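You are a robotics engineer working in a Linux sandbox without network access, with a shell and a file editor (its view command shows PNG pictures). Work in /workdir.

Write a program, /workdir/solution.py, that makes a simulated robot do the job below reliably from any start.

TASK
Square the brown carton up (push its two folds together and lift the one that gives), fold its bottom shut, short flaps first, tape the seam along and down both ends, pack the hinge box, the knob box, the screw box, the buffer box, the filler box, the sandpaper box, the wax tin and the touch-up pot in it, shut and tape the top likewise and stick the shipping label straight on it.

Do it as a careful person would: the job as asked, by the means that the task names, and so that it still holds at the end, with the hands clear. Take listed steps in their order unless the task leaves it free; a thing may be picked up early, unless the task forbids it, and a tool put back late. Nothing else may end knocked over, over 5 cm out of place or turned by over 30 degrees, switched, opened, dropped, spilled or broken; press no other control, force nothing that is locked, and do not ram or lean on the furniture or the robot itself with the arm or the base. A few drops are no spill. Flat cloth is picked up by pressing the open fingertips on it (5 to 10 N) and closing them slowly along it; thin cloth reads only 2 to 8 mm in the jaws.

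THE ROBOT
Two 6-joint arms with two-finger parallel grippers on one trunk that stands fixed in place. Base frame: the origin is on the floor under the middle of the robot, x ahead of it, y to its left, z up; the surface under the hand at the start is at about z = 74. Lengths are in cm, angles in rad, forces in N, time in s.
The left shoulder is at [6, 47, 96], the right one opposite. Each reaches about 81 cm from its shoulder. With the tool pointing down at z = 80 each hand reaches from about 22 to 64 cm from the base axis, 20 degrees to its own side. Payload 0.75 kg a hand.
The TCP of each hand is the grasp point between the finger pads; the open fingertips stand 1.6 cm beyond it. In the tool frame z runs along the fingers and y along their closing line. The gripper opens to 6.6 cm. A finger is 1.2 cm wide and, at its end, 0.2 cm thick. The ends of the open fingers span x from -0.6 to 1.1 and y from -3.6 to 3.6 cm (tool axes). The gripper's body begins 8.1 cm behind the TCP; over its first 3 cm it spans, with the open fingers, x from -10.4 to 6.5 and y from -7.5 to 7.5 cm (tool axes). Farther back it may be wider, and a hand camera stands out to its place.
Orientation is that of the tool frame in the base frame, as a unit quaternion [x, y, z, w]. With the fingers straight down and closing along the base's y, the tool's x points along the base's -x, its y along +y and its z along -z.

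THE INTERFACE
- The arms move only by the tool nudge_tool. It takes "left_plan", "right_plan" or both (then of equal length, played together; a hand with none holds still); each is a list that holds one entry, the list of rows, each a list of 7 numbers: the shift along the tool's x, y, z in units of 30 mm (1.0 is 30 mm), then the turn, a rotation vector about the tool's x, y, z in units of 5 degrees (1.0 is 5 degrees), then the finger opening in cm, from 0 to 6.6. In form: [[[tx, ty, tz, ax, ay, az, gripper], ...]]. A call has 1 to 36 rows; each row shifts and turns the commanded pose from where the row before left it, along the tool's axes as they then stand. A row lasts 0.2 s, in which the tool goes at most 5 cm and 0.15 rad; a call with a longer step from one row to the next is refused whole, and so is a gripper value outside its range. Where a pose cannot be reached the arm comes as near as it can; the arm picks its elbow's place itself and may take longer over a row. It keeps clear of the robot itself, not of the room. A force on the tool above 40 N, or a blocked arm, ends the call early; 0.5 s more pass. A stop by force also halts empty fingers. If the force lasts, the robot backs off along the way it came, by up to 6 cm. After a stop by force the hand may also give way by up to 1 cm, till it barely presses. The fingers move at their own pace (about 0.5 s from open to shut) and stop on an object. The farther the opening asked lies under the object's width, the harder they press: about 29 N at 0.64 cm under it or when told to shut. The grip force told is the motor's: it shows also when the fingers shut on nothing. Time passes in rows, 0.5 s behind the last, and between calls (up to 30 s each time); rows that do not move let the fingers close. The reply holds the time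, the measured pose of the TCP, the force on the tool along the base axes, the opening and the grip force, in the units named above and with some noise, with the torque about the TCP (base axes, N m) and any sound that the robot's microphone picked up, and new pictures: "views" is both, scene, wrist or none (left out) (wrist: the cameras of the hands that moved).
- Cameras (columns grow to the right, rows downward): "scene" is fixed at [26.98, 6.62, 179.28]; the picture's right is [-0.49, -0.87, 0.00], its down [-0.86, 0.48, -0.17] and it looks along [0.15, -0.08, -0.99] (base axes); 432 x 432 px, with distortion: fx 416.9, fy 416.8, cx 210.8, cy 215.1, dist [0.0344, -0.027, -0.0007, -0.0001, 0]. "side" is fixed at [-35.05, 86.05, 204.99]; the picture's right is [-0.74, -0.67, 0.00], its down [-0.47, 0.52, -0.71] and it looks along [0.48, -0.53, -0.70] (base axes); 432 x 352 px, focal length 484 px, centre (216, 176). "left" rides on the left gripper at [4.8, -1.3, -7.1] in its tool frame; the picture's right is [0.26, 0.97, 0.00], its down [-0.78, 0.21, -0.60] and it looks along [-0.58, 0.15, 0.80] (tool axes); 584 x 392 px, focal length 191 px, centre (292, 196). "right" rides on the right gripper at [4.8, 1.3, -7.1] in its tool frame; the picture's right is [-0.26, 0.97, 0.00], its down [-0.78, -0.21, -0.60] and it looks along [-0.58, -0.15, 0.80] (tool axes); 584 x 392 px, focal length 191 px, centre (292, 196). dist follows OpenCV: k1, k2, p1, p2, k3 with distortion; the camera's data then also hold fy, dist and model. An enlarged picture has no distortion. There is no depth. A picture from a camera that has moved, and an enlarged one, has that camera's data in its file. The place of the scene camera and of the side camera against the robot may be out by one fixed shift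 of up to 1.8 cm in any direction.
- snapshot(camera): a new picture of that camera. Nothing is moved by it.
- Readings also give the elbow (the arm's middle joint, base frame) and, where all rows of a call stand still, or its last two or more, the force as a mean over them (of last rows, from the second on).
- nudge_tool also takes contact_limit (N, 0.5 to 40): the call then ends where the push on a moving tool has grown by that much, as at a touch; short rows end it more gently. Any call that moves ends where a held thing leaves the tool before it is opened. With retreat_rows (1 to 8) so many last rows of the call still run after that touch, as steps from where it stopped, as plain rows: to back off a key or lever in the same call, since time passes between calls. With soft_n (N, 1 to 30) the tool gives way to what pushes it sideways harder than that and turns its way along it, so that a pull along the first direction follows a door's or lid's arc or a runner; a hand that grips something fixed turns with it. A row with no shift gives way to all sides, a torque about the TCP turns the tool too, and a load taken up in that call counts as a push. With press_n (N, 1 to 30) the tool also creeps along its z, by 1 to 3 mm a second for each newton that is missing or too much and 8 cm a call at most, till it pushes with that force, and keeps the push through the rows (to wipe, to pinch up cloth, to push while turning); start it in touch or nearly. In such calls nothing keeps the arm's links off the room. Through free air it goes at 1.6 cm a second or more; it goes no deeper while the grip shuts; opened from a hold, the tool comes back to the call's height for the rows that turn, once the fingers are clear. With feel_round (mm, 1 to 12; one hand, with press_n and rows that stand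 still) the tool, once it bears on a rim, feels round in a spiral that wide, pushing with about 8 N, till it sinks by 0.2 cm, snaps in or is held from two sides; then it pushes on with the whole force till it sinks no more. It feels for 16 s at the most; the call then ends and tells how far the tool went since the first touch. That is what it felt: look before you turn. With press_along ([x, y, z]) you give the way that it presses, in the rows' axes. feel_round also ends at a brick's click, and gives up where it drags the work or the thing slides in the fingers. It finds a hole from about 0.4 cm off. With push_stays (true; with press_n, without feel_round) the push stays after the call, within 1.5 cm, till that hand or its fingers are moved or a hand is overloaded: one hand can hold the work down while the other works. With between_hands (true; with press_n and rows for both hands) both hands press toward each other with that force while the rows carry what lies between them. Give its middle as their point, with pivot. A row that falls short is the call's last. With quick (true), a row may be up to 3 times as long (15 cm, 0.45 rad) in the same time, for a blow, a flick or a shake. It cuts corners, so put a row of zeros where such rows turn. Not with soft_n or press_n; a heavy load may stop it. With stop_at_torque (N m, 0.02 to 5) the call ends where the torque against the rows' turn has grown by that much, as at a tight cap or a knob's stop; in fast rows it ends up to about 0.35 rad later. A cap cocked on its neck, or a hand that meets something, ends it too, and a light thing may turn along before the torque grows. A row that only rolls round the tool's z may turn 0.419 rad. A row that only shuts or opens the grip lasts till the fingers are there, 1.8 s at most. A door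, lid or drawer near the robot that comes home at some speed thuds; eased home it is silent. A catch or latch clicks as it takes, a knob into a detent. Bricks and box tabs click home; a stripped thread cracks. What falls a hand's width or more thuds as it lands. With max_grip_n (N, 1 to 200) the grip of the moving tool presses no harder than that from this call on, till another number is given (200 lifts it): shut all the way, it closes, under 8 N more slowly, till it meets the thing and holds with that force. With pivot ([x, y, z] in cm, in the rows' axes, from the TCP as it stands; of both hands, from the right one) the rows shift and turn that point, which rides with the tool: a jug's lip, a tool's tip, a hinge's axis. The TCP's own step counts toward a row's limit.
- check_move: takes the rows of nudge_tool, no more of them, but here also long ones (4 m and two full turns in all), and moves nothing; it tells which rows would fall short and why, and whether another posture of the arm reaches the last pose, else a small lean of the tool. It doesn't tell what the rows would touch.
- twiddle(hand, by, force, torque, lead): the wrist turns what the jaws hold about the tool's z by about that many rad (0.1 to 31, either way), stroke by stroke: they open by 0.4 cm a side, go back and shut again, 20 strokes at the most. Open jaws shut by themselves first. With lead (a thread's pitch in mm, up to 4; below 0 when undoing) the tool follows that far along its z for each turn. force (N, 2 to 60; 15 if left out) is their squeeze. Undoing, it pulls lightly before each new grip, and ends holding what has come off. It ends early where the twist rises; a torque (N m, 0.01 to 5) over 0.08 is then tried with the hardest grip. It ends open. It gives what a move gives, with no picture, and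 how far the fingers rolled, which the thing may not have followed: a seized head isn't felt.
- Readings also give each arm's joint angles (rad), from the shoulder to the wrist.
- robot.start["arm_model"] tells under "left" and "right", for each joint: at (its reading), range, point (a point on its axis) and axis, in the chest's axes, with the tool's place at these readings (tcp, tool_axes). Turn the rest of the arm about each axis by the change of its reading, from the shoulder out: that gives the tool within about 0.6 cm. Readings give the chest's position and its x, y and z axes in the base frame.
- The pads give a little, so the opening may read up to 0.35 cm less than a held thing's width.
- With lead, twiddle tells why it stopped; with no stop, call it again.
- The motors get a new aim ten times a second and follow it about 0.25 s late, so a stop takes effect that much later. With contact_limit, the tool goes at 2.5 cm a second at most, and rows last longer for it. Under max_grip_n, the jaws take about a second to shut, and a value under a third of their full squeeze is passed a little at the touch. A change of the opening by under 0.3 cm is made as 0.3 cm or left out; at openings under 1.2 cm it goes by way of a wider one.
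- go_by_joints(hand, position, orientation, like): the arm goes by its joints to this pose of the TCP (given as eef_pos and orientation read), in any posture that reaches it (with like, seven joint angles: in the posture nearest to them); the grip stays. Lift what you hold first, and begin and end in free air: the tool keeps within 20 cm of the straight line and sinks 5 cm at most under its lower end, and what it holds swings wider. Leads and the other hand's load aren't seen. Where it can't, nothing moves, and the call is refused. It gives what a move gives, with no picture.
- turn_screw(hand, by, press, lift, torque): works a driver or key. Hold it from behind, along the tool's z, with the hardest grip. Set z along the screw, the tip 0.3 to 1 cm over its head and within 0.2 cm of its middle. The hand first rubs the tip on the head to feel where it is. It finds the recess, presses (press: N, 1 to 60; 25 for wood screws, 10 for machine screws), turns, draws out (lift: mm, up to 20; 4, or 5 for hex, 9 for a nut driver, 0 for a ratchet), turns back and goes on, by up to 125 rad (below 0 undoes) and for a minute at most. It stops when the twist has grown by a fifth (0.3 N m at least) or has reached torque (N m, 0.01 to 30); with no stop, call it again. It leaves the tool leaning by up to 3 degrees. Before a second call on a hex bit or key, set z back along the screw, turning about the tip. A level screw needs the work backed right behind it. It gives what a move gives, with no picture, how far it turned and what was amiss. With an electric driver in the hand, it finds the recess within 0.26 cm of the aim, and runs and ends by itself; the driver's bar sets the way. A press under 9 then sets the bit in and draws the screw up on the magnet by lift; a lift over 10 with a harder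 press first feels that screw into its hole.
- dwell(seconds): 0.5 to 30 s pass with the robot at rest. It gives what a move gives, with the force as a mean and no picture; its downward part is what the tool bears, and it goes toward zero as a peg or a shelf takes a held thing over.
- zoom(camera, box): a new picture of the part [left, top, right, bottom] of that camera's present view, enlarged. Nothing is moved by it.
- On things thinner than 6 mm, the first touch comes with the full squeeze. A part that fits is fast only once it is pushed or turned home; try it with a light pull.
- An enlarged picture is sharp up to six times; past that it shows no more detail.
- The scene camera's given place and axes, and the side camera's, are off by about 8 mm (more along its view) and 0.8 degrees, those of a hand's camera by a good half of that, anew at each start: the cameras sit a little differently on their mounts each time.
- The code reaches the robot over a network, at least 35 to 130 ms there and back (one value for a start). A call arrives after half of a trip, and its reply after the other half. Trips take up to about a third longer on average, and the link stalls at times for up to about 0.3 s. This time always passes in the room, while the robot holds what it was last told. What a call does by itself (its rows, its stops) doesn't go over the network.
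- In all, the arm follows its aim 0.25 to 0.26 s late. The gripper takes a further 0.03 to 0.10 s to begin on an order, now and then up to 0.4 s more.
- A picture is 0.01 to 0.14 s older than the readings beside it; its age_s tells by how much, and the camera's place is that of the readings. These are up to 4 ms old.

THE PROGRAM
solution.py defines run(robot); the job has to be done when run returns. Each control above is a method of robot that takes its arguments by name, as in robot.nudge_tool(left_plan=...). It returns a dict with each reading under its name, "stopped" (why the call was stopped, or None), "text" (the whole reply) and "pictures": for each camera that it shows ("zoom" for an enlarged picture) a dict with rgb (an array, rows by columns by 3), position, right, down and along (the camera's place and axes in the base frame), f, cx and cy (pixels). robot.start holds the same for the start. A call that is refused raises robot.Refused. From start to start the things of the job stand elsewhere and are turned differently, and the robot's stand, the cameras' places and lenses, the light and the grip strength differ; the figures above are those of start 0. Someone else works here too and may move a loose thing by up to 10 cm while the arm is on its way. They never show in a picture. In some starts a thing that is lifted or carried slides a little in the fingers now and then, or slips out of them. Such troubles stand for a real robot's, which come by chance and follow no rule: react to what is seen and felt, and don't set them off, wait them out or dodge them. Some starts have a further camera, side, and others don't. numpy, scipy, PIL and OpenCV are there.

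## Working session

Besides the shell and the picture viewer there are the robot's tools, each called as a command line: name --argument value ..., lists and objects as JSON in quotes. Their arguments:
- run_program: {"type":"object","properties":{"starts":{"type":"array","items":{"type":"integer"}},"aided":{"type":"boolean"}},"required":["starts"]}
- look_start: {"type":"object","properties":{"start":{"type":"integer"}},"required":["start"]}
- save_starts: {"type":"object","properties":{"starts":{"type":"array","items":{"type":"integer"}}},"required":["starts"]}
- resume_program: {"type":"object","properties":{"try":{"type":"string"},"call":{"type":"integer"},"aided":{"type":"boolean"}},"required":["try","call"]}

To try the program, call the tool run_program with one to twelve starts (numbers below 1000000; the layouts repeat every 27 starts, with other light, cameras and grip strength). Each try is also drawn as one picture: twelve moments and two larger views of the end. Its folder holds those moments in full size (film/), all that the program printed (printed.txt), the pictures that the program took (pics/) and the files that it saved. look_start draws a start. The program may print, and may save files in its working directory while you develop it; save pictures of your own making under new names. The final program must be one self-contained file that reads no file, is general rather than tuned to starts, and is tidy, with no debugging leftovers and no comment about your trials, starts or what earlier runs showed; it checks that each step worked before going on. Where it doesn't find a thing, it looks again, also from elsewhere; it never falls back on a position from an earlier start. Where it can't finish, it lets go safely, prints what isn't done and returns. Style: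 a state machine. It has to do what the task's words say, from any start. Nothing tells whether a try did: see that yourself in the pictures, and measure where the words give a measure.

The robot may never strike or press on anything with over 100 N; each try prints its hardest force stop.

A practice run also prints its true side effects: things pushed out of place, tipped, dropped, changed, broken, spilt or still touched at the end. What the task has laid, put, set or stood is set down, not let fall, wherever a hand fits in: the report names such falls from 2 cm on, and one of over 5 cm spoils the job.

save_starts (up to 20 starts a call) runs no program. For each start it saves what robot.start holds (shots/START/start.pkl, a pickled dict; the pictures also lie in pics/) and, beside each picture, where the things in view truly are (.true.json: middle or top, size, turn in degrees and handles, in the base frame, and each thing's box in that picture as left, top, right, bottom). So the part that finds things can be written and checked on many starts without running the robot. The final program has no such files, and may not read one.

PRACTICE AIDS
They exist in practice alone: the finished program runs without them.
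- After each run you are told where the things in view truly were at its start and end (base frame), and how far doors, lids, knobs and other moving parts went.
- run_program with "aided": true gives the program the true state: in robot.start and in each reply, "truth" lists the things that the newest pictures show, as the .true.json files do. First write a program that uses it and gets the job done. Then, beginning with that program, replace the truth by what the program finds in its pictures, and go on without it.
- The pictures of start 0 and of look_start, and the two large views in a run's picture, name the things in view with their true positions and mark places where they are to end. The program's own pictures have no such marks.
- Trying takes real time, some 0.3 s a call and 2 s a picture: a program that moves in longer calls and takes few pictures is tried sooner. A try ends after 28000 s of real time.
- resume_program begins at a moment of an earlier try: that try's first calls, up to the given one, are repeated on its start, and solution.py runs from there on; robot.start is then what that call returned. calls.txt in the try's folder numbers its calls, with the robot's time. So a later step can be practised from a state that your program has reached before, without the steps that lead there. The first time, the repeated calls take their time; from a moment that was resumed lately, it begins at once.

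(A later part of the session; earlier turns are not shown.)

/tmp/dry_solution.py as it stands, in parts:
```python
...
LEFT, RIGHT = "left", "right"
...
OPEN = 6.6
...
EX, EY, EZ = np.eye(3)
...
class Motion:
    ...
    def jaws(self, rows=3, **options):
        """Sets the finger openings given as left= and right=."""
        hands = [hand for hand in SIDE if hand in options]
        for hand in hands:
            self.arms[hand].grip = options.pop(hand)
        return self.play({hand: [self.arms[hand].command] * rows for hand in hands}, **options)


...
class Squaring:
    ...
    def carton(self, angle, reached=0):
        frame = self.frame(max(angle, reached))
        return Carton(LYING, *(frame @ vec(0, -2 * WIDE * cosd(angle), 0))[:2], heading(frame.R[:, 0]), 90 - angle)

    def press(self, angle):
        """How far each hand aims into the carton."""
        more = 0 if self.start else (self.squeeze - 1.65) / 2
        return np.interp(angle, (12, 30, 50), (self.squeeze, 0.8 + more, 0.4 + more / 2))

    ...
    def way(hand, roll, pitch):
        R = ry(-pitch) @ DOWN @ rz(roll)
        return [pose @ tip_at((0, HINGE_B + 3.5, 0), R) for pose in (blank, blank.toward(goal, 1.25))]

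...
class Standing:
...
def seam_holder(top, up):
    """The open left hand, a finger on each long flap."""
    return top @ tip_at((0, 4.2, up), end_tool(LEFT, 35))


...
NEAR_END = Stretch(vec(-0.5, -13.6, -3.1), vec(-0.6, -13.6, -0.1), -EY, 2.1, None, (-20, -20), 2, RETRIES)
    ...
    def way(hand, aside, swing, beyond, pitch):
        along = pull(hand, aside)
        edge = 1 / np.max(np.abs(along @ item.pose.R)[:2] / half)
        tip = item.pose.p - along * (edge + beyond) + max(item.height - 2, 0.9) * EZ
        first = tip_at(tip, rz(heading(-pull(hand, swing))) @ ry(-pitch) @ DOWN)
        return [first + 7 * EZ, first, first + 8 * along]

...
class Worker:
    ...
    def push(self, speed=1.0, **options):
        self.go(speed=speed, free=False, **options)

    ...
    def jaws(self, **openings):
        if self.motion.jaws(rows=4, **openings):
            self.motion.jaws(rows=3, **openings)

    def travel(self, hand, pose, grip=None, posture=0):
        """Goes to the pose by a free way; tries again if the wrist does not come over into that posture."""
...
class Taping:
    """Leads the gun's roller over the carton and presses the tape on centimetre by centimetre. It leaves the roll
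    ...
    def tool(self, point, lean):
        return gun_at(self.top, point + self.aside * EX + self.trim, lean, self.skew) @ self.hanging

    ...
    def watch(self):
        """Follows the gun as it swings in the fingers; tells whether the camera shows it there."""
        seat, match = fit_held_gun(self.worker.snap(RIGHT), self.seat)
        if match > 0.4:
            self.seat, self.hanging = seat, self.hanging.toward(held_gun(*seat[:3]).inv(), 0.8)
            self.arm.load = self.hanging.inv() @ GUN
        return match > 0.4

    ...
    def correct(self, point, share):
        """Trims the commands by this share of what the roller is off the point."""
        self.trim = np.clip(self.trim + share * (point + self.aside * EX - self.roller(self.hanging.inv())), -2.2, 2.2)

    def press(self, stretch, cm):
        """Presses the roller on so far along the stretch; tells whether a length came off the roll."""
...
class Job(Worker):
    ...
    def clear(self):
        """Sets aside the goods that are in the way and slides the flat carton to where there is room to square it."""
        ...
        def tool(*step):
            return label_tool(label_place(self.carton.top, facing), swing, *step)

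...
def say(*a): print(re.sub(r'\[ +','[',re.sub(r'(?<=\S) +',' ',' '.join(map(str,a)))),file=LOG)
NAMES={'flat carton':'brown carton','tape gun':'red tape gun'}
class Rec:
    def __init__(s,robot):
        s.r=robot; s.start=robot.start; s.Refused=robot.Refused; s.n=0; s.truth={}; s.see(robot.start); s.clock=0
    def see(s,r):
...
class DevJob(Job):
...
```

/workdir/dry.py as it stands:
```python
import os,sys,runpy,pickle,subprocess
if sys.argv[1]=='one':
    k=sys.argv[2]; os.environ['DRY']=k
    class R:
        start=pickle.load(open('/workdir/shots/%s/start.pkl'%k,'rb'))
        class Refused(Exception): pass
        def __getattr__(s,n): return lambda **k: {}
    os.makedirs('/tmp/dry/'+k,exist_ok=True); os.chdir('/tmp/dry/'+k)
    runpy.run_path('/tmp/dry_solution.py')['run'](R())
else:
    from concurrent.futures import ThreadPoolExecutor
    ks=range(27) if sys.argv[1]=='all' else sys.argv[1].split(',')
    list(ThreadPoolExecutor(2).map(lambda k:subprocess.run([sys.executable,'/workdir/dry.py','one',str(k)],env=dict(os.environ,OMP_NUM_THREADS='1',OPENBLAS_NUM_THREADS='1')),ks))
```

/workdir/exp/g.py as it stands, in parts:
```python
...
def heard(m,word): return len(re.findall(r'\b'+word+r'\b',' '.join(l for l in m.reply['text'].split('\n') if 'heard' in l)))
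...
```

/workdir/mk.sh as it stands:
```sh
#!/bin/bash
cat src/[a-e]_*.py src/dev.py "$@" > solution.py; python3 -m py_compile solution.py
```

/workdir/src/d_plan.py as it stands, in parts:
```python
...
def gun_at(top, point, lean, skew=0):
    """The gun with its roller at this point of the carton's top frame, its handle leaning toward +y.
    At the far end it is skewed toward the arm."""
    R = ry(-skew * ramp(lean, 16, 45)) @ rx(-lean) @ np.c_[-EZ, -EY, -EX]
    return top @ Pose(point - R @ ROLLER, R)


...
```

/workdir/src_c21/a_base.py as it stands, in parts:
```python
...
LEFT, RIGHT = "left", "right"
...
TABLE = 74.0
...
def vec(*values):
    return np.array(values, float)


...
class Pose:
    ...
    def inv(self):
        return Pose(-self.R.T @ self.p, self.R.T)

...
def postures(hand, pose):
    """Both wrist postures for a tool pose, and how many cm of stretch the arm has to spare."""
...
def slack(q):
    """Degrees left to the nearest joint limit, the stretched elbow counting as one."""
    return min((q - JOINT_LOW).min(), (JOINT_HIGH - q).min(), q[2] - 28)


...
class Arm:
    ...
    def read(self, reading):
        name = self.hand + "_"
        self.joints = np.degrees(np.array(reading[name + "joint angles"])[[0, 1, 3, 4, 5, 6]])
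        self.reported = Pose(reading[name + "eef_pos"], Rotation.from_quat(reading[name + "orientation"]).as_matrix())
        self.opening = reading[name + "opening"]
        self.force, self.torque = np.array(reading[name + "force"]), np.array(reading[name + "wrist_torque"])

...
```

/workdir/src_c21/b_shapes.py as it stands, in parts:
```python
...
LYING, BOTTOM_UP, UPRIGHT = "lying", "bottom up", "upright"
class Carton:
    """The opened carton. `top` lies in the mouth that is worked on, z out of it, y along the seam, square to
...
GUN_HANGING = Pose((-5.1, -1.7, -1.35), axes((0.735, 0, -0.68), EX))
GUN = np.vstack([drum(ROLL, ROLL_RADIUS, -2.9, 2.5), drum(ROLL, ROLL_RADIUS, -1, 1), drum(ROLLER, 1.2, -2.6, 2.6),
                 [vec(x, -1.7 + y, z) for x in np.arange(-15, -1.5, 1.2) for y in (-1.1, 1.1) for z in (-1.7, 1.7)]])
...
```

```bash
cd /workdir && cat /tmp/dry_all.txt; pgrep -f dry.py | wc -l; cat > t_a.py <<'E'
exec(''.join(open('src/'+f).read() for f in ('a_base.py','b_shapes.py','c_vision.py','d_plan.py')))
np.set_printoptions(precision=1,suppress=True,linewidth=200)
for x in (35.8,38.3):
  for st in (BOTTOM_UP,UPRIGHT):
    top=Carton(st,x,-9,56).top
    for lean in (5,-5,-20,-30,-40,-50,-60):
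        o=[]
        for p in (vec(0,-16.5,-3),vec(-.5,-11,-3.1),vec(-.5,-14,0)):
            P=gun_at(top,p,lean)@GUN_HANGING
            q=postures(RIGHT,P)[0][0]
            o.append('%5.1f el%4.0f q5 %4.0f'%(slack(q),q[2],q[4]))
        G=top.inv()@gun_at(top,vec(-.5,-13.4,-3.8),lean)@GUN
        print(x,st,lean,o,P.p,'low %.1f'%((top@G)[:,2].min()-TABLE))
E
python3 t_a.py; sed -n '/^class Motion/,$p' src/a_base.py
```

```text
3
35.8 bottom up 5 [' 53.0 el  81 q5   50', ' 60.7 el  89 q5   46', ' 51.5 el  80 q5   54'] [ 49.3 -17.1 112. ] low 13.6
35.8 bottom up -5 [' 44.6 el  73 q5   60', ' 54.9 el  83 q5   54', ' 44.3 el  72 q5   62'] [ 52.1 -19.  111.4] low 13.6
35.8 bottom up -20 [' 30.2 el  58 q5   73', ' 45.3 el  73 q5   66', ' 32.3 el  60 q5   74'] [ 56.  -21.6 109.5] low 13.6
35.8 bottom up -30 [' 18.7 el  47 q5   82', ' 38.5 el  67 q5   74', ' 23.4 el  51 q5   82'] [ 58.3 -23.2 107.5] low 13.6
35.8 bottom up -40 ['  3.3 el  31 q5   90', ' 31.3 el  59 q5   80', ' 13.5 el  41 q5   88'] [ 60.3 -24.5 105.1] low 13.6
35.8 bottom up -50 ['-16.7 el  11 q5   98', ' 23.8 el  52 q5   86', '  1.0 el  29 q5   95'] [ 61.9 -25.6 102.3] low 11.7
35.8 bottom up -60 ['-16.7 el  11 q5  100', ' 14.8 el  44 q5   91', '-16.7 el  11 q5  100'] [ 63.1 -26.4  99.2] low 9.6
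35.8 upright 5 [' 57.0 el  94 q5   36', ' 62.1 el 101 q5   31', ' 61.4 el  94 q5   39'] [ 49.3 -17.1 103.6] low 5.2
35.8 upright -5 [' 50.7 el  86 q5   47', ' 57.0 el  95 q5   41', ' 55.5 el  87 q5   49'] [ 52.1 -19.  103. ] low 5.2
35.8 upright -20 [' 38.6 el  71 q5   63', ' 46.5 el  85 q5   56', ' 44.2 el  75 q5   63'] [ 56.  -21.6 101.1] low 5.2
35.8 upright -30 [' 28.9 el  60 q5   72', ' 38.1 el  77 q5   65', ' 35.3 el  66 q5   72'] [ 58.3 -23.2  99.1] low 5.2
35.8 upright -40 [' 17.5 el  46 q5   82', ' 28.9 el  68 q5   73', ' 25.5 el  56 q5   80'] [ 60.3 -24.5  96.7] low 5.2
35.8 upright -50 [' -3.9 el  24 q5   91', ' 18.9 el  58 q5   81', ' 14.4 el  43 q5   87'] [ 61.9 -25.6  93.9] low 3.3
35.8 upright -60 ['-16.7 el  11 q5   97', '  8.0 el  47 q5   88', ' -2.4 el  26 q5   95'] [ 63.1 -26.4  90.8] low 1.2
38.3 bottom up 5 [' 46.5 el  74 q5   53', ' 55.2 el  83 q5   48', ' 45.3 el  73 q5   56'] [ 51.8 -17.1 112. ] low 13.6
38.3 bottom up -5 [' 36.6 el  65 q5   62', ' 48.4 el  76 q5   56', ' 36.7 el  65 q5   65'] [ 54.6 -19.  111.4] low 13.6
38.3 bottom up -20 [' 18.3 el  46 q5   77', ' 37.0 el  65 q5   69', ' 21.4 el  49 q5   78'] [ 58.5 -21.6 109.5] low 13.6
38.3 bottom up -30 [' -1.1 el  27 q5   88', ' 28.4 el  56 q5   77', '  8.3 el  36 q5   86'] [ 60.8 -23.2 107.5] low 13.6
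38.3 bottom up -40 ['-16.7 el  11 q5   96', ' 18.8 el  47 q5   84', '-16.7 el  11 q5   97'] [ 62.8 -24.5 105.1] low 13.6
38.3 bottom up -50 ['-16.7 el  11 q5   98', '  7.2 el  35 q5   90', '-16.7 el  11 q5   99'] [ 64.4 -25.6 102.3] low 11.7
38.3 bottom up -60 ['-16.7 el  11 q5  100', '-16.7 el  11 q5   98', '-16.7 el  11 q5  100'] [ 65.6 -26.4  99.2] low 9.6
38.3 upright 5 [' 52.8 el  88 q5   39', ' 58.3 el  96 q5   34', ' 57.3 el  88 q5   41'] [ 51.8 -17.1 103.6] low 5.2
38.3 upright -5 [' 46.2 el  78 q5   50', ' 52.9 el  89 q5   44', ' 51.0 el  80 q5   51'] [ 54.6 -19.  103. ] low 5.2
38.3 upright -20 [' 33.1 el  62 q5   66', ' 41.9 el  77 q5   58', ' 38.2 el  66 q5   66'] [ 58.5 -21.6 101.1] low 5.2
38.3 upright -30 [' 19.5 el  47 q5   76', ' 33.1 el  68 q5   68', ' 27.0 el  55 q5   75'] [ 60.8 -23.2  99.1] low 5.2
38.3 upright -40 [' -4.6 el  23 q5   88', ' 23.2 el  57 q5   76', ' 13.0 el  41 q5   84'] [ 62.8 -24.5  96.7] low 5.2
38.3 upright -50 ['-16.7 el  11 q5   94', ' 11.9 el  44 q5   84', '-16.7 el  11 q5   95'] [ 64.4 -25.6  93.9] low 3.3
38.3 upright -60 ['-16.7 el  11 q5   97', ' -3.5 el  25 q5   92', '-16.7 el  11 q5   97'] [ 65.6 -26.4  90.8] low 1.2
class Motion:
    """Moves one or both hands along paths of true tool poses."""

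    def __init__(self, robot):
        self.robot = robot
        self.reply = robot.start
        self.heard = Counter()
        self.arms = {hand: Arm(hand, robot.start) for hand in SIDE}

    def take(self, reply):
        self.reply = reply
        self.heard.update(re.findall(r"\w+", " ".join(re.findall(r"heard:(.*)", reply["text"]))))
        for arm in self.arms.values():
            arm.read(reply)
        return reply

    def play(self, commands, **options):
        """Sends tool commands row by row; returns why the robot stopped, or None."""
        rows = {hand: [] for hand in commands}
        ends = {hand: [self.arms[hand].command] for hand in commands}
        for step in zip(*commands.values()):
            gaps = [ends[hand][-1].gap(pose) for hand, pose in zip(commands, step)]
            parts = int(max(max(cm / 4.8, angle / 8.3) for cm, angle in gaps)) + 1
            for hand, pose in zip(commands, step):
                first = ends[hand][-1]
                for k in range(1, parts + 1):
                    ends[hand].append(first.toward(pose, k / parts))
                    change = ends[hand][-2].inv() @ ends[hand][-1]
                    rows[hand].append([*(change.p / 3), *(np.degrees(rotvec(change.R)) / 5), self.arms[hand].grip])
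        count = len(next(iter(rows.values())))
        size = -(-count // -(-count // 36))
        for first in range(0, count, size):
            plans = {hand + "_plan": [np.array(rows[hand][first:first + size]).tolist()] for hand in rows}
            reply = self.take(self.robot.nudge_tool(**plans, **options))
            short = re.search(r".*out of reach.*", reply["text"])
            stopped = reply["stopped"] or short and short.group()
            if stopped:
                self.resume(stopped, {hand: poses[first:first + size + 1] for hand, poses in ends.items()})
                return stopped
        for hand in commands:
            self.arms[hand].command = ends[hand][-1]
        return None

    def resume(self, why, ends):
        """Finds where the commands stand after a stop; a hard one also resets that of the hand at rest."""
        row = re.search(r"row (\d+)", why)
        for hand, arm in self.arms.items():
            if hand in ends or "the measured one" in why:
                arm.command, arm.aim = arm.reported, arm.joints.copy()
        for hand, poses in ends.items():
            arm = self.arms[hand]
            k = min(int(row.group(1)), len(poses) - 1) if row else 0
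            if "out of reach" in why:
                arm.command = arm.resting_command() if hand + " hand out of reach" in self.reply["text"] else poses[k]
            elif row and "row's line" in why:
                way = poses[k].p - poses[k - 1].p
                arm.command = poses[k]
                if np.linalg.norm(way) > 0.02:
                    arm.command = poses[k] + unit(way) * (unit(way) @ (arm.reported.p - poses[k].p))

    def trace(self, paths, free=True, **options):
        """Follows paths of true joint angles, one row for each entry; `free` if nothing pushes back."""
        joints = np.stack([np.vstack([self.arms[hand].aim + self.arms[hand].offsets, path])
                           for hand, path in paths.items()])
        parts = np.ceil(np.abs(np.diff(joints, axis=1)).max(axis=(0, 2)) / 11 + 1e-6).astype(int)
        stopped = self.play({hand: self.arms[hand].commands(
            [q for a, b, n in zip(path, path[1:], parts) for q in np.linspace(a, b, n + 1)[1:]])
            for hand, path in zip(paths, joints)}, **options)
        if free and not stopped:
            for hand in paths:
                self.arms[hand].learn()
        return stopped

    def move(self, speed=3.0, spin=7.0, **options):
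        """Goes straight through the tool poses given as left= and right=, at `speed` cm a row."""
        legs = {hand: options.pop(hand) for hand in SIDE if hand in options}
        legs = {hand: [self.arms[hand].goal] + ([way] if isinstance(way, Pose) else list(way))
                for hand, way in legs.items()}
        paths = {hand: [self.arms[hand].aim + self.arms[hand].offsets] for hand in legs}
        for k in range(max(map(len, legs.values())) - 1):
            pairs = {hand: (way[min(k, len(way) - 1)], way[min(k + 1, len(way) - 1)]) for hand, way in legs.items()}
            gaps = [a.gap(b) for a, b in pairs.values()]
            count = max(1, int(np.ceil(max(max(cm / speed, angle / spin) for cm, angle in gaps) - 1e-3)))
            for hand, (a, b) in pairs.items():
                for i in range(1, count + 1):
                    paths[hand].append(inverse(hand, a.toward(b, i / count), paths[hand][-1]))
        return self.trace({hand: path[1:] for hand, path in paths.items()}, **options)

    def swing(self, **options):
        """Goes by the joints to the true joint angles given as left= and right=."""
        goals = {hand: options.pop(hand) for hand in SIDE if hand in options}
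        starts = {hand: self.arms[hand].aim + self.arms[hand].offsets for hand in goals}
        count = max(int(np.max(np.abs(goals[hand] - starts[hand]) / vec(4, 4, 5, 7, 7, 8))) + 1 for hand in goals)
        return self.trace({hand: np.linspace(starts[hand], goals[hand], count + 1)[1:] for hand in goals}, **options)

    def settle(self, *hands, within=0.25, tries=3):
        """In free air: takes out what is left between each tool and its goal."""
        for _ in range(tries):
            commands = {}
            for hand in hands:
                arm = self.arms[hand]
                cm, angle = arm.pose.gap(arm.goal)
                error = arm.joints - arm.aim
                if cm > 1.5 or angle > 3:
                    arm.command = arm.resting_command()
                    arm.bias = np.zeros(6)
                elif cm > within or angle > 5 * within:
                    arm.bias = np.clip(arm.bias + 0.8 * error, -2, 2)
                else:
                    continue
                arm.way = np.where(np.abs(error) > 0.3, -0.8 * np.sign(error), arm.way)
                commands[hand] = arm.commands([arm.aim + arm.offsets] * 2)
            if not commands:
                return
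            self.play(commands)

    def jaws(self, rows=3, **options):
        """Sets the finger openings given as left= and right=."""
        hands = [hand for hand in SIDE if hand in options]
        for hand in hands:
            self.arms[hand].grip = options.pop(hand)
        return self.play({hand: [self.arms[hand].command] * rows for hand in hands}, **options)
```

```bash
cd /workdir && cat > x2.py <<'E'
TRUE_ROLLER=True
STOP_AT='return_gun'
CUT=700
PATIENCE=3
STARTS=[303,312,308,305,311,321,323,300,298,307,317,318]
VARIANTS=[(-20,0),(-3,0),(-31,0),(-20,1)]
def tape(self):
    top, left, gun = self.carton.top, self.arms[LEFT], Taping(self)
    self.travel(RIGHT, gun.tool(vec(0, -9, 9), 5))
    if not gun.watch() or abs(gun.seat[2]) > 11:
        return "return_gun"
    self.travel(LEFT, seam_holder(top, 10), OPEN)
    self.push(left=seam_holder(top, -1.8))
    self.travel(RIGHT, gun.tool(vec(0, -16.5, 0), -20))
    lead=gun.lead; idx=STARTS.index(self.number) if self.number in STARTS else 0
    for trial in range(4):
        lean,tap=VARIANTS[(idx+trial)%4]
        st=NEAR_END._replace(leans=(lean,lean))
        def fast(*way,speed=1.4):
            if len(way)==3:
                lead((way[0][0]+1.9*st.normal,lean),(way[0][0]+1.9*st.normal,lean),speed=2); lead(way[2],speed=5.5)
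            else: lead(*way,speed=speed)
        gun.lead=fast if tap else lead
        gun.lead((st.first+1.2*st.normal,lean)); gun.correct(st.first+1.2*st.normal,.7)
        gun.deeper=.3
        for cm in (0,2):
            got=False
            for G in (14,16,18,20,22,25,28,200):
                gun.lead((st.first+cm*EZ+.8*st.normal,lean))
                self.motion.jaws(rows=5,right=0,max_grip_n=G); free=gun.arm.torque@top.R[:,0]
                got=gun.press(st,cm)
                if got: break
            say('EXP',trial,lean,tap,'cm',cm,'G',G,self.motion.reply['right_gripper_force'],got,'T %.2f -> %.2f'%(free,gun.arm.torque@top.R[:,0]))
            if not got: break
        self.motion.jaws(rows=5,right=0,max_grip_n=200)
        lead(((0,-16,-1),-10),((0,-19,-1),-3),((0,-21,1),0),speed=1)
        say('EXP pulled',dict(gun.heard)); gun.heard.clear(); gun.watch(); gun.lengths=0
        lead(((0,-16.5,-2),-10))
    return 'return_gun'
DevJob.tape=tape
E
sleep 100; cat /tmp/dry_all.txt; pgrep -f dry.py | wc -l; ./mk.sh x2.py
```

```text
3
```

run_program --starts '[303,312,308,305,311,321,323,300,298,307,317,318]' --aided true

```text
start 303: the program ran to its end; ended at 308 s after 142 calls; force stops 0; side effects: kit carton back bottom is still touched; kit carton front bottom is still touched; kit gun is still touched; picture: runs/097_start303/film.png
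truly, at the start (base frame, cm): brown carton middle [46.0, 1.5, 74.2], turned -90.0 degrees; hinge box middle [34.3, 21.9, 75.8], turned -177.0 degrees; brown carton inside top [41.5, 1.5, 82.8], turned -90.0 degrees; knob box middle [33.3, 35.2, 76.0], turned 141.0 degrees; screw box middle [52.7, 19.1, 75.4], turned -60.0 degrees; buffer box middle [43.7, 30.4, 75.1], turned 155.0 degrees; filler box middle [63.8, 11.6, 75.1], turned -111.0 degrees; sandpaper box middle [53.5, 37.5, 75.2], turned 166.0 degrees; wax tin middle [42.2, 18.2, 75.3], turned 173.0 degrees; touch-up pot middle [68.2, 30.5, 76.0], turned 52.0 degrees; shipping label middle [70.5, -23.0, 81.5], turned -90.0 degrees; brown carton back bottom flap middle [36.6, -15.5, 75.2], turned to 0.0 degrees (shut 90.0, open 0.0); brown carton front bottom flap middle [36.6, 1.5, 74.2], turned to 0.0 degrees (shut 90.0, open 0.0); brown carton left bottom flap middle [37.0, 5.0, 74.9], turned to 0.0 degrees (shut 90.0, open 0.0); brown carton back wall middle [46.0, -15.5, 75.2], turned to 178.0 degrees (shut 90.0, open 0.0); brown carton left wall middle [46.0, 5.0, 74.9], turned to 2.0 degrees (shut 90.0, open 0.0)
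truly, at the end (base frame, cm): brown carton middle [33.9, -15.2, 87.6], turned -39.0 degrees; hinge box middle [62.0, 35.7, 75.8], turned 168.0 degrees; brown carton inside top [39.3, -8.4, 92.1], turned -39.0 degrees; knob box middle [33.3, 35.2, 76.0], turned 141.0 degrees; screw box middle [52.7, 19.1, 75.4], turned -60.0 degrees; buffer box middle [43.7, 30.4, 75.1], turned 155.0 degrees; filler box middle [63.8, 11.6, 75.1], turned -111.0 degrees; sandpaper box middle [53.5, 37.5, 75.2], turned 166.0 degrees; wax tin middle [55.9, 28.3, 75.3], turned 32.0 degrees; touch-up pot middle [68.2, 30.5, 76.0], turned 52.0 degrees; shipping label middle [70.5, -23.0, 81.5], turned -90.0 degrees; brown carton left bottom flap middle [33.2, -3.7, 91.2], turned to 104.5 degrees (shut 90.0, open 0.0); brown carton front bottom flap middle [36.6, -11.8, 92.7], turned to 89.8 degrees (shut 90.0, open 0.0); brown carton back bottom flap middle [42.5, -5.4, 92.7], turned to 90.6 degrees (shut 90.0, open 0.0); red tape gun middle [56.5, -22.7, 101.3], turned 145.0 degrees; brown carton left wall middle [30.0, -1.0, 87.6], turned to 87.6 degrees (shut 90.0, open 0.0)
truly, parts that move: brown carton back bottom flap turns from 90 (shut) to 0 (open) degrees: 0 at the start, -2.5 to 90.6 on the way, 90.6 at the end; brown carton front bottom flap turns from 90 (shut) to 0 (open) degrees: 0 at the start, -1.3 to 89.8 on the way, 89.8 at the end; brown carton left bottom flap turns from 90 (shut) to 0 (open) degrees: 0 at the start, 0 to 172 on the way, 104.5 at the end; brown carton back wall turns from 90 (shut) to 0 (open) degrees: 178 at the start, 45 to 178 on the way, 92.3 at the end; brown carton left wall turns from 90 (shut) to 0 (open) degrees: 2 at the start, 2 to 91.8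 on the way, 87.6 at the end; brown carton right wall turns from 90 (shut) to 0 (open) degrees: 2 at the start, 2 to 135 on the way, 87.7 at the end; brown carton back top flap turns from 90 (shut) to 0 (open) degrees: 0 at the start, 0 to 0 on the way, 0 at the end; brown carton left top flap turns from 90 (shut) to 0 (open) degrees: 0 at the start, 0 to 0 on the way, 0 at the end

start 312: the program ran to its end; ended at 295 s after 134 calls; force stops 0; side effects: kit carton back bottom is still touched; kit carton front bottom is still touched; kit gun is still touched; picture: runs/097_start312/film.png
truly, at the start (base frame, cm): brown carton middle [46.0, 1.5, 74.2], turned -90.0 degrees; hinge box middle [32.9, 19.0, 75.8], turned 73.0 degrees; brown carton inside top [41.5, 1.5, 82.8], turned -90.0 degrees; knob box middle [32.4, 32.3, 76.0], turned 118.0 degrees; screw box middle [66.3, 12.0, 75.4], turned 46.0 degrees; buffer box middle [46.3, 35.9, 75.1], turned 18.0 degrees; filler box middle [53.5, 21.5, 75.1], turned -87.0 degrees; sandpaper box middle [54.4, 37.0, 75.2], turned 88.0 degrees; wax tin middle [44.5, 26.7, 75.3], turned -158.0 degrees; touch-up pot middle [65.8, 36.7, 76.0], turned 157.0 degrees; shipping label middle [70.5, -23.0, 81.5], turned -90.0 degrees; end rail middle [44.0, 47.5, 84.3], turned -90.0 degrees; middle rail middle [50.5, 47.5, 84.3], turned -90.0 degrees; end rail middle [57.0, 47.5, 84.3], turned -90.0 degrees; pin hinge middle [35.5, 44.7, 76.0], turned -90.0 degrees; rail rack middle [50.5, 47.5, 75.4], turned -90.0 degrees
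truly, at the end (base frame, cm): brown carton middle [32.2, -15.1, 87.6], turned -38.0 degrees; hinge box middle [61.0, 28.9, 75.8], turned -19.0 degrees; brown carton inside top [37.5, -8.3, 92.1], turned -38.0 degrees; knob box middle [32.4, 32.3, 76.0], turned 118.0 degrees; screw box middle [66.3, 12.0, 75.4], turned 46.0 degrees; buffer box middle [46.3, 35.9, 75.1], turned 18.0 degrees; filler box middle [53.5, 21.5, 75.1], turned -87.0 degrees; sandpaper box middle [54.4, 37.0, 75.2], turned 88.0 degrees; wax tin middle [44.5, 26.7, 75.3], turned -158.0 degrees; touch-up pot middle [65.8, 36.7, 76.0], turned 157.0 degrees; shipping label middle [70.5, -23.0, 81.5], turned -90.0 degrees; brown carton left bottom flap middle [31.4, -3.7, 91.2], turned to 104.7 degrees (shut 90.0, open 0.0); brown carton front bottom flap middle [34.9, -11.7, 92.7], turned to 90.6 degrees (shut 90.0, open 0.0); brown carton back bottom flap middle [40.7, -5.2, 92.7], turned to 90.6 degrees (shut 90.0, open 0.0); red tape gun middle [51.9, -20.0, 103.6], turned -80.0 degrees; brown carton left wall middle [28.1, -1.0, 87.6], turned to 87.7 degrees (shut 90.0, open 0.0)
truly, parts that move: brown carton back bottom flap turns from 90 (shut) to 0 (open) degrees: 0 at the start, -2.5 to 90.7 on the way, 90.6 at the end; brown carton right bottom flap turns from 90 (shut) to 0 (open) degrees: -0 at the start, -0 to 172 on the way, 104.7 at the end; brown carton left bottom flap turns from 90 (shut) to 0 (open) degrees: 0 at the start, 0 to 172 on the way, 104.7 at the end; brown carton back wall turns from 90 (shut) to 0 (open) degrees: 178 at the start, 45 to 178 on the way, 92.1 at the end; brown carton front bottom flap turns from 90 (shut) to 0 (open) degrees: 0 at the start, 0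 to 90.6 on the way, 90.6 at the end; brown carton right wall turns from 90 (shut) to 0 (open) degrees: 2 at the start, 2 to 135 on the way, 87.9 at the end; brown carton right top flap turns from 90 (shut) to 0 (open) degrees: -0 at the start, -0 to -0 on the way, -0 at the end; brown carton back top flap turns from 90 (shut) to 0 (open) degrees: 0 at the start, 0 to 0.1 on the way, 0.1 at the end

start 308: the program ran to its end; ended at 343 s after 162 calls; force stops 0; side effects: kit carton back bottom is still touched; kit carton front bottom is still touched; kit gun is still touched; picture: runs/097_start308/film.png
truly, at the start (base frame, cm): brown carton middle [42.6, 4.7, 74.2], turned -88.0 degrees; hinge box middle [26.6, 24.3, 75.8], turned -88.0 degrees; brown carton inside top [38.2, 4.5, 82.8], turned -88.0 degrees; knob box middle [33.9, 36.0, 76.0], turned 8.0 degrees; screw box middle [62.1, 8.3, 75.4], turned -28.0 degrees; buffer box middle [55.3, 30.8, 75.1], turned 7.0 degrees; filler box middle [62.3, 19.4, 75.1], turned 105.0 degrees; sandpaper box middle [44.9, 36.6, 75.2], turned 89.0 degrees; wax tin middle [36.8, 26.5, 75.3], turned -178.0 degrees; touch-up pot middle [48.7, 23.0, 76.0], turned -41.0 degrees; shipping label middle [63.1, -15.3, 81.5], turned -116.0 degrees; brown carton front bottom flap middle [33.3, 4.3, 74.2], turned to 0.0 degrees (shut 90.0, open 0.0); brown carton left bottom flap middle [33.5, 7.9, 74.9], turned to 0.0 degrees (shut 90.0, open 0.0); brown carton back bottom flap middle [33.9, -12.6, 75.2], turned to 0.0 degrees (shut 90.0, open 0.0); brown carton right bottom flap middle [34.4, -16.1, 74.5], turned to -0.0 degrees (shut 90.0, open 0.0); brown carton left wall middle [42.5, 8.2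, 74.9], turned to 2.0 degrees (shut 90.0, open 0.0)
truly, at the end (base frame, cm): brown carton middle [30.3, -15.9, 87.6], turned -36.0 degrees; hinge box middle [54.4, 40.2, 75.8], turned 173.0 degrees; brown carton inside top [35.5, -8.9, 92.1], turned -36.0 degrees; knob box middle [33.9, 36.0, 76.0], turned 8.0 degrees; screw box middle [62.1, 8.3, 75.4], turned -28.0 degrees; buffer box middle [55.3, 30.8, 75.1], turned 7.0 degrees; filler box middle [62.3, 19.4, 75.1], turned 105.0 degrees; sandpaper box middle [44.9, 36.6, 75.2], turned 89.0 degrees; wax tin middle [36.8, 26.5, 75.3], turned -178.0 degrees; touch-up pot middle [48.7, 23.0, 76.0], turned -41.0 degrees; shipping label middle [63.1, -15.3, 81.5], turned -116.0 degrees; brown carton left bottom flap middle [29.2, -4.5, 91.2], turned to 104.8 degrees (shut 90.0, open 0.0); brown carton front bottom flap middle [32.9, -12.5, 92.7], turned to 89.9 degrees (shut 90.0, open 0.0); brown carton back bottom flap middle [38.6, -5.8, 92.7], turned to 90.6 degrees (shut 90.0, open 0.0); red tape gun middle [54.4, -23.7, 98.2], turned 150.0 degrees; brown carton left wall middle [26.0, -1.9, 87.6], turned to 87.6 degrees (shut 90.0, open 0.0)
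truly, parts that move: brown carton front bottom flap turns from 90 (shut) to 0 (open) degrees: 0 at the start, 0 to 90.1 on the way, 89.9 at the end; brown carton left bottom flap turns from 90 (shut) to 0 (open) degrees: 0 at the start, -1.5 to 172 on the way, 104.8 at the end; brown carton back bottom flap turns from 90 (shut) to 0 (open) degrees: 0 at the start, -3.3 to 90.7 on the way, 90.6 at the end; brown carton right bottom flap turns from 90 (shut) to 0 (open) degrees: -0 at the start, -0 to 172 on the way, 104.9 at the end; brown carton left wall turns from 90 (shut) to 0 (open) degrees: 2 at the start, 2 to 91.6 on the way, 87.6 at the end; brown carton back wall turns from 90 (shut) to 0 (open) degrees: 178 at the start, 45 to 178 on the way, 92.2 at the end; brown carton right wall turns from 90 (shut) to 0 (open) degrees: 2 at the start, 2 to 135 on the way, 87.8 at the end; brown carton left top flap turns from 90 (shut) to 0 (open) degrees: 0 at the start, 0 to 0 on the way, 0 at the end

start 305: the program ran to its end; ended at 376 s after 185 calls; force stops 0; side effects: kit carton back bottom is still touched; kit carton front bottom is still touched; kit gun is still touched; picture: runs/097_start305/film.png
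truly, at the start (base frame, cm): brown carton middle [44.8, -1.9, 74.2], turned -85.0 degrees; hinge box middle [32.7, 13.5, 75.8], turned -7.0 degrees; brown carton inside top [40.3, -2.3, 82.8], turned -85.0 degrees; knob box middle [31.6, 23.3, 76.0], turned -139.0 degrees; screw box middle [47.7, 19.2, 75.4], turned -98.0 degrees; buffer box middle [41.1, 22.5, 75.1], turned 90.0 degrees; filler box middle [61.3, 35.6, 75.1], turned -143.0 degrees; sandpaper box middle [62.2, 8.1, 75.2], turned -87.0 degrees; wax tin middle [58.6, 25.3, 75.3], turned -154.0 degrees; touch-up pot middle [49.1, 28.5, 76.0], turned 159.0 degrees; shipping label middle [66.2, -26.2, 81.5], turned -94.0 degrees; end rail middle [39.0, 42.5, 84.3], turned -90.0 degrees; middle rail middle [45.5, 42.5, 84.3], turned -90.0 degrees; pin hinge middle [30.5, 39.7, 76.0], turned -90.0 degrees; end rail middle [52.0, 42.5, 84.3], turned -90.0 degrees; brown carton front bottom flap middle [35.4, -2.8, 74.2], turned to 0.0 degrees (shut 90.0, open 0.0)
truly, at the end (base frame, cm): brown carton middle [30.7, -14.7, 87.6], turned -37.0 degrees; hinge box middle [27.9, 30.4, 75.8], turned 113.0 degrees; brown carton inside top [36.0, -7.8, 92.1], turned -37.0 degrees; knob box middle [39.7, 32.4, 76.0], turned 127.0 degrees; screw box middle [54.8, 17.6, 75.4], turned 150.0 degrees; buffer box middle [41.1, 22.5, 75.1], turned 90.0 degrees; filler box middle [61.3, 35.6, 75.1], turned -143.0 degrees; sandpaper box middle [62.2, 8.1, 75.2], turned -87.0 degrees; wax tin middle [58.6, 25.3, 75.3], turned -154.0 degrees; touch-up pot middle [49.1, 28.5, 76.0], turned 159.0 degrees; shipping label middle [66.2, -26.2, 81.5], turned -94.0 degrees; brown carton left bottom flap middle [29.7, -3.2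, 91.0], turned to 108.3 degrees (shut 90.0, open 0.0); brown carton front bottom flap middle [33.3, -11.2, 92.7], turned to 89.4 degrees (shut 90.0, open 0.0); brown carton back bottom flap middle [39.2, -4.7, 92.7], turned to 90.7 degrees (shut 90.0, open 0.0); red tape gun middle [53.8, -21.1, 100.8], turned 148.0 degrees; brown carton left wall middle [26.5, -0.6, 87.6], turned to 87.6 degrees (shut 90.0, open 0.0)
truly, parts that move: brown carton front bottom flap turns from 90 (shut) to 0 (open) degrees: 0 at the start, -1.3 to 89.6 on the way, 89.4 at the end; brown carton back bottom flap turns from 90 (shut) to 0 (open) degrees: 0 at the start, -2.6 to 90.7 on the way, 90.7 at the end; brown carton right bottom flap turns from 90 (shut) to 0 (open) degrees: -0 at the start, -0 to 172 on the way, 108.5 at the end; brown carton left bottom flap turns from 90 (shut) to 0 (open) degrees: 0 at the start, 0 to 172 on the way, 108.3 at the end; brown carton back wall turns from 90 (shut) to 0 (open) degrees: 178 at the start, 47.6 to 178 on the way, 92.4 at the end; brown carton right wall turns from 90 (shut) to 0 (open) degrees: 2 at the start, 2 to 132.4 on the way, 87.6 at the end; brown carton back top flap turns from 90 (shut) to 0 (open) degrees: 0 at the start, 0 to 0.2 on the way, 0.2 at the end; brown carton left top flap turns from 90 (shut) to 0 (open) degrees: 0 at the start, 0 to 0 on the way, 0 at the end

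start 311: the program ran to its end; ended at 295 s after 135 calls; force stops 0; side effects: kit carton back bottom is still touched; kit carton front bottom is still touched; kit gun is still touched; picture: runs/097_start311/film.png
truly, at the start (base frame, cm): hinge box middle [31.5, 6.5, 75.8], turned -87.0 degrees; brown carton inside top [36.5, -13.5, 82.8], turned -90.0 degrees; knob box middle [39.8, 7.9, 76.0], turned 156.0 degrees; screw box middle [58.5, -0.8, 75.4], turned 75.0 degrees; buffer box middle [40.1, 22.2, 75.1], turned 123.0 degrees; filler box middle [63.8, -12.4, 75.1], turned -19.0 degrees; sandpaper box middle [49.2, 22.1, 75.2], turned -77.0 degrees; wax tin middle [52.4, 7.7, 75.3], turned 145.0 degrees; touch-up pot middle [60.7, 23.5, 76.0], turned -142.0 degrees; shipping label middle [65.5, -38.0, 81.5], turned -90.0 degrees; brown carton left bottom flap middle [32.0, -10.0, 74.9], turned to 0.0 degrees (shut 90.0, open 0.0); end rail middle [39.0, 32.5, 84.3], turned -90.0 degrees; brown carton front bottom flap middle [31.6, -13.5, 74.2], turned to 0.0 degrees (shut 90.0, open 0.0); pin hinge middle [30.5, 29.7, 76.0], turned -90.0 degrees; brown carton left wall middle [41.0, -10.0, 74.9], turned to 2.0 degrees (shut 90.0, open 0.0); middle rail middle [45.5, 32.5, 84.3], turned -90.0 degrees
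truly, at the end (base frame, cm): brown carton middle [30.5, -15.4, 87.6], turned -39.0 degrees; hinge box middle [60.6, 43.0, 75.8], turned 174.0 degrees; brown carton inside top [35.9, -8.6, 92.1], turned -39.0 degrees; knob box middle [45.7, 15.3, 76.0], turned 161.0 degrees; screw box middle [58.5, -0.8, 75.4], turned 75.0 degrees; buffer box middle [40.1, 22.2, 75.1], turned 123.0 degrees; filler box middle [63.8, -12.4, 75.1], turned -19.0 degrees; sandpaper box middle [49.2, 22.1, 75.2], turned -77.0 degrees; wax tin middle [52.4, 7.7, 75.3], turned 145.0 degrees; touch-up pot middle [60.7, 23.5, 76.0], turned -142.0 degrees; shipping label middle [65.5, -38.0, 81.5], turned -90.0 degrees; brown carton left bottom flap middle [29.8, -3.9, 91.1], turned to 106.5 degrees (shut 90.0, open 0.0); brown carton front bottom flap middle [33.2, -12.0, 92.7], turned to 90.5 degrees (shut 90.0, open 0.0); brown carton back bottom flap middle [39.2, -5.6, 92.7], turned to 90.7 degrees (shut 90.0, open 0.0); red tape gun middle [53.1, -22.1, 101.0], turned 147.0 degrees; brown carton left wall middle [26.7, -1.2, 87.6], turned to 87.6 degrees (shut 90.0, open 0.0)
truly, parts that move: brown carton left bottom flap turns from 90 (shut) to 0 (open) degrees: 0 at the start, 0 to 172 on the way, 106.5 at the end; brown carton front bottom flap turns from 90 (shut) to 0 (open) degrees: 0 at the start, 0 to 90.6 on the way, 90.5 at the end; brown carton left wall turns from 90 (shut) to 0 (open) degrees: 2 at the start, 2 to 94.1 on the way, 87.6 at the end; brown carton right bottom flap turns from 90 (shut) to 0 (open) degrees: -0 at the start, -0 to 172 on the way, 107 at the end; brown carton right wall turns from 90 (shut) to 0 (open) degrees: 2 at the start, 2 to 135 on the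 way, 87.6 at the end; brown carton back top flap turns from 90 (shut) to 0 (open) degrees: 0 at the start, 0 to 0 on the way, 0 at the end; brown carton right top flap turns from 90 (shut) to 0 (open) degrees: -0 at the start, -0 to -0 on the way, -0 at the end; brown carton left top flap turns from 90 (shut) to 0 (open) degrees: 0 at the start, 0 to 0 on the way, -0 at the end

start 321: the program ran to its end; ended at 262 s after 127 calls; force stops 0; side effects: kit carton back bottom is still touched; kit carton front bottom is still touched; kit gun is still touched; picture: runs/097_start321/film.png
truly, at the start (base frame, cm): brown carton middle [36.1, -1.8, 74.2], turned -88.0 degrees; hinge box middle [30.8, 29.7, 75.8], turned -81.0 degrees; brown carton inside top [31.7, -2.0, 82.8], turned -88.0 degrees; knob box middle [37.0, 19.9, 76.0], turned 69.0 degrees; screw box middle [52.2, 19.0, 75.4], turned 61.0 degrees; buffer box middle [61.3, 38.7, 75.1], turned -147.0 degrees; filler box middle [55.9, 27.8, 75.1], turned 38.0 degrees; sandpaper box middle [39.2, 37.6, 75.2], turned 168.0 degrees; wax tin middle [57.7, -7.6, 75.3], turned -118.0 degrees; touch-up pot middle [63.8, 10.8, 76.0], turned -63.0 degrees; shipping label middle [63.0, -21.1, 81.5], turned -108.0 degrees; middle rail middle [45.5, 47.5, 84.3], turned -90.0 degrees; end rail middle [52.0, 47.5, 84.3], turned -90.0 degrees; end rail middle [39.0, 47.5, 84.3], turned -90.0 degrees; rail rack middle [45.5, 47.5, 75.4], turned -90.0 degrees; pin hinge middle [30.5, 44.7, 76.0], turned -90.0 degrees
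truly, at the end (base frame, cm): brown carton middle [29.7, -15.2, 87.6], turned -37.0 degrees; hinge box middle [30.8, 29.7, 75.8], turned -81.0 degrees; brown carton inside top [35.0, -8.3, 92.1], turned -37.0 degrees; knob box middle [43.2, 22.7, 76.0], turned -33.0 degrees; screw box middle [52.2, 19.0, 75.4], turned 61.0 degrees; buffer box middle [61.3, 38.7, 75.1], turned -147.0 degrees; filler box middle [55.9, 27.8, 75.1], turned 38.0 degrees; sandpaper box middle [39.2, 37.6, 75.2], turned 168.0 degrees; wax tin middle [57.7, -7.6, 75.3], turned -118.0 degrees; touch-up pot middle [63.8, 10.8, 76.0], turned -63.0 degrees; shipping label middle [63.0, -21.1, 81.5], turned -108.0 degrees; brown carton left bottom flap middle [28.8, -3.8, 91.2], turned to 104.8 degrees (shut 90.0, open 0.0); brown carton front bottom flap middle [32.4, -11.8, 92.7], turned to 89.7 degrees (shut 90.0, open 0.0); brown carton back bottom flap middle [38.2, -5.3, 92.7], turned to 90.6 degrees (shut 90.0, open 0.0); red tape gun middle [49.5, -19.2, 103.5], turned -63.0 degrees; brown carton left wall middle [25.6, -1.1, 87.6], turned to 87.6 degrees (shut 90.0, open 0.0)
truly, parts that move: brown carton back bottom flap turns from 90 (shut) to 0 (open) degrees: 0 at the start, -2.5 to 90.6 on the way, 90.6 at the end; brown carton back wall turns from 90 (shut) to 0 (open) degrees: 178 at the start, 45 to 178 on the way, 92.3 at the end; brown carton right bottom flap turns from 90 (shut) to 0 (open) degrees: -0 at the start, -0 to 172 on the way, 105 at the end; brown carton right wall turns from 90 (shut) to 0 (open) degrees: 2 at the start, 2 to 135 on the way, 87.7 at the end; brown carton left wall turns from 90 (shut) to 0 (open) degrees: 2 at the start, 2 to 91.4 on the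 way, 87.6 at the end; brown carton right top flap turns from 90 (shut) to 0 (open) degrees: -0 at the start, -0 to -0 on the way, -0 at the end; brown carton back top flap turns from 90 (shut) to 0 (open) degrees: 0 at the start, 0 to 0 on the way, 0 at the end; brown carton left top flap turns from 90 (shut) to 0 (open) degrees: 0 at the start, 0 to 0 on the way, -0 at the end

start 323: the program ran to its end; ended at 247 s after 114 calls; force stops 0; side effects: kit carton back bottom is still touched; kit carton front bottom is still touched; kit gun is still touched; picture: runs/097_start323/film.png
truly, at the start (base frame, cm): brown carton middle [41.0, 6.5, 74.2], turned -90.0 degrees; hinge box middle [31.1, 32.2, 75.8], turned 166.0 degrees; brown carton inside top [36.5, 6.5, 82.8], turned -90.0 degrees; knob box middle [32.8, 42.3, 76.0], turned -80.0 degrees; screw box middle [46.2, 28.0, 75.4], turned -4.0 degrees; buffer box middle [62.8, 19.3, 75.1], turned 115.0 degrees; filler box middle [64.3, 8.0, 75.1], turned 42.0 degrees; sandpaper box middle [48.6, 42.9, 75.2], turned 95.0 degrees; wax tin middle [55.0, 21.6, 75.3], turned 7.0 degrees; touch-up pot middle [60.3, 36.2, 76.0], turned -81.0 degrees; shipping label middle [65.5, -18.0, 81.5], turned -90.0 degrees; middle rail middle [45.5, 52.5, 84.3], turned -90.0 degrees; end rail middle [39.0, 52.5, 84.3], turned -90.0 degrees; end rail middle [52.0, 52.5, 84.3], turned -90.0 degrees; brown carton back bottom flap middle [31.6, -10.5, 75.2], turned to 0.0 degrees (shut 90.0, open 0.0); brown carton front bottom flap middle [31.6, 6.5, 74.2], turned to 0.0 degrees (shut 90.0, open 0.0)
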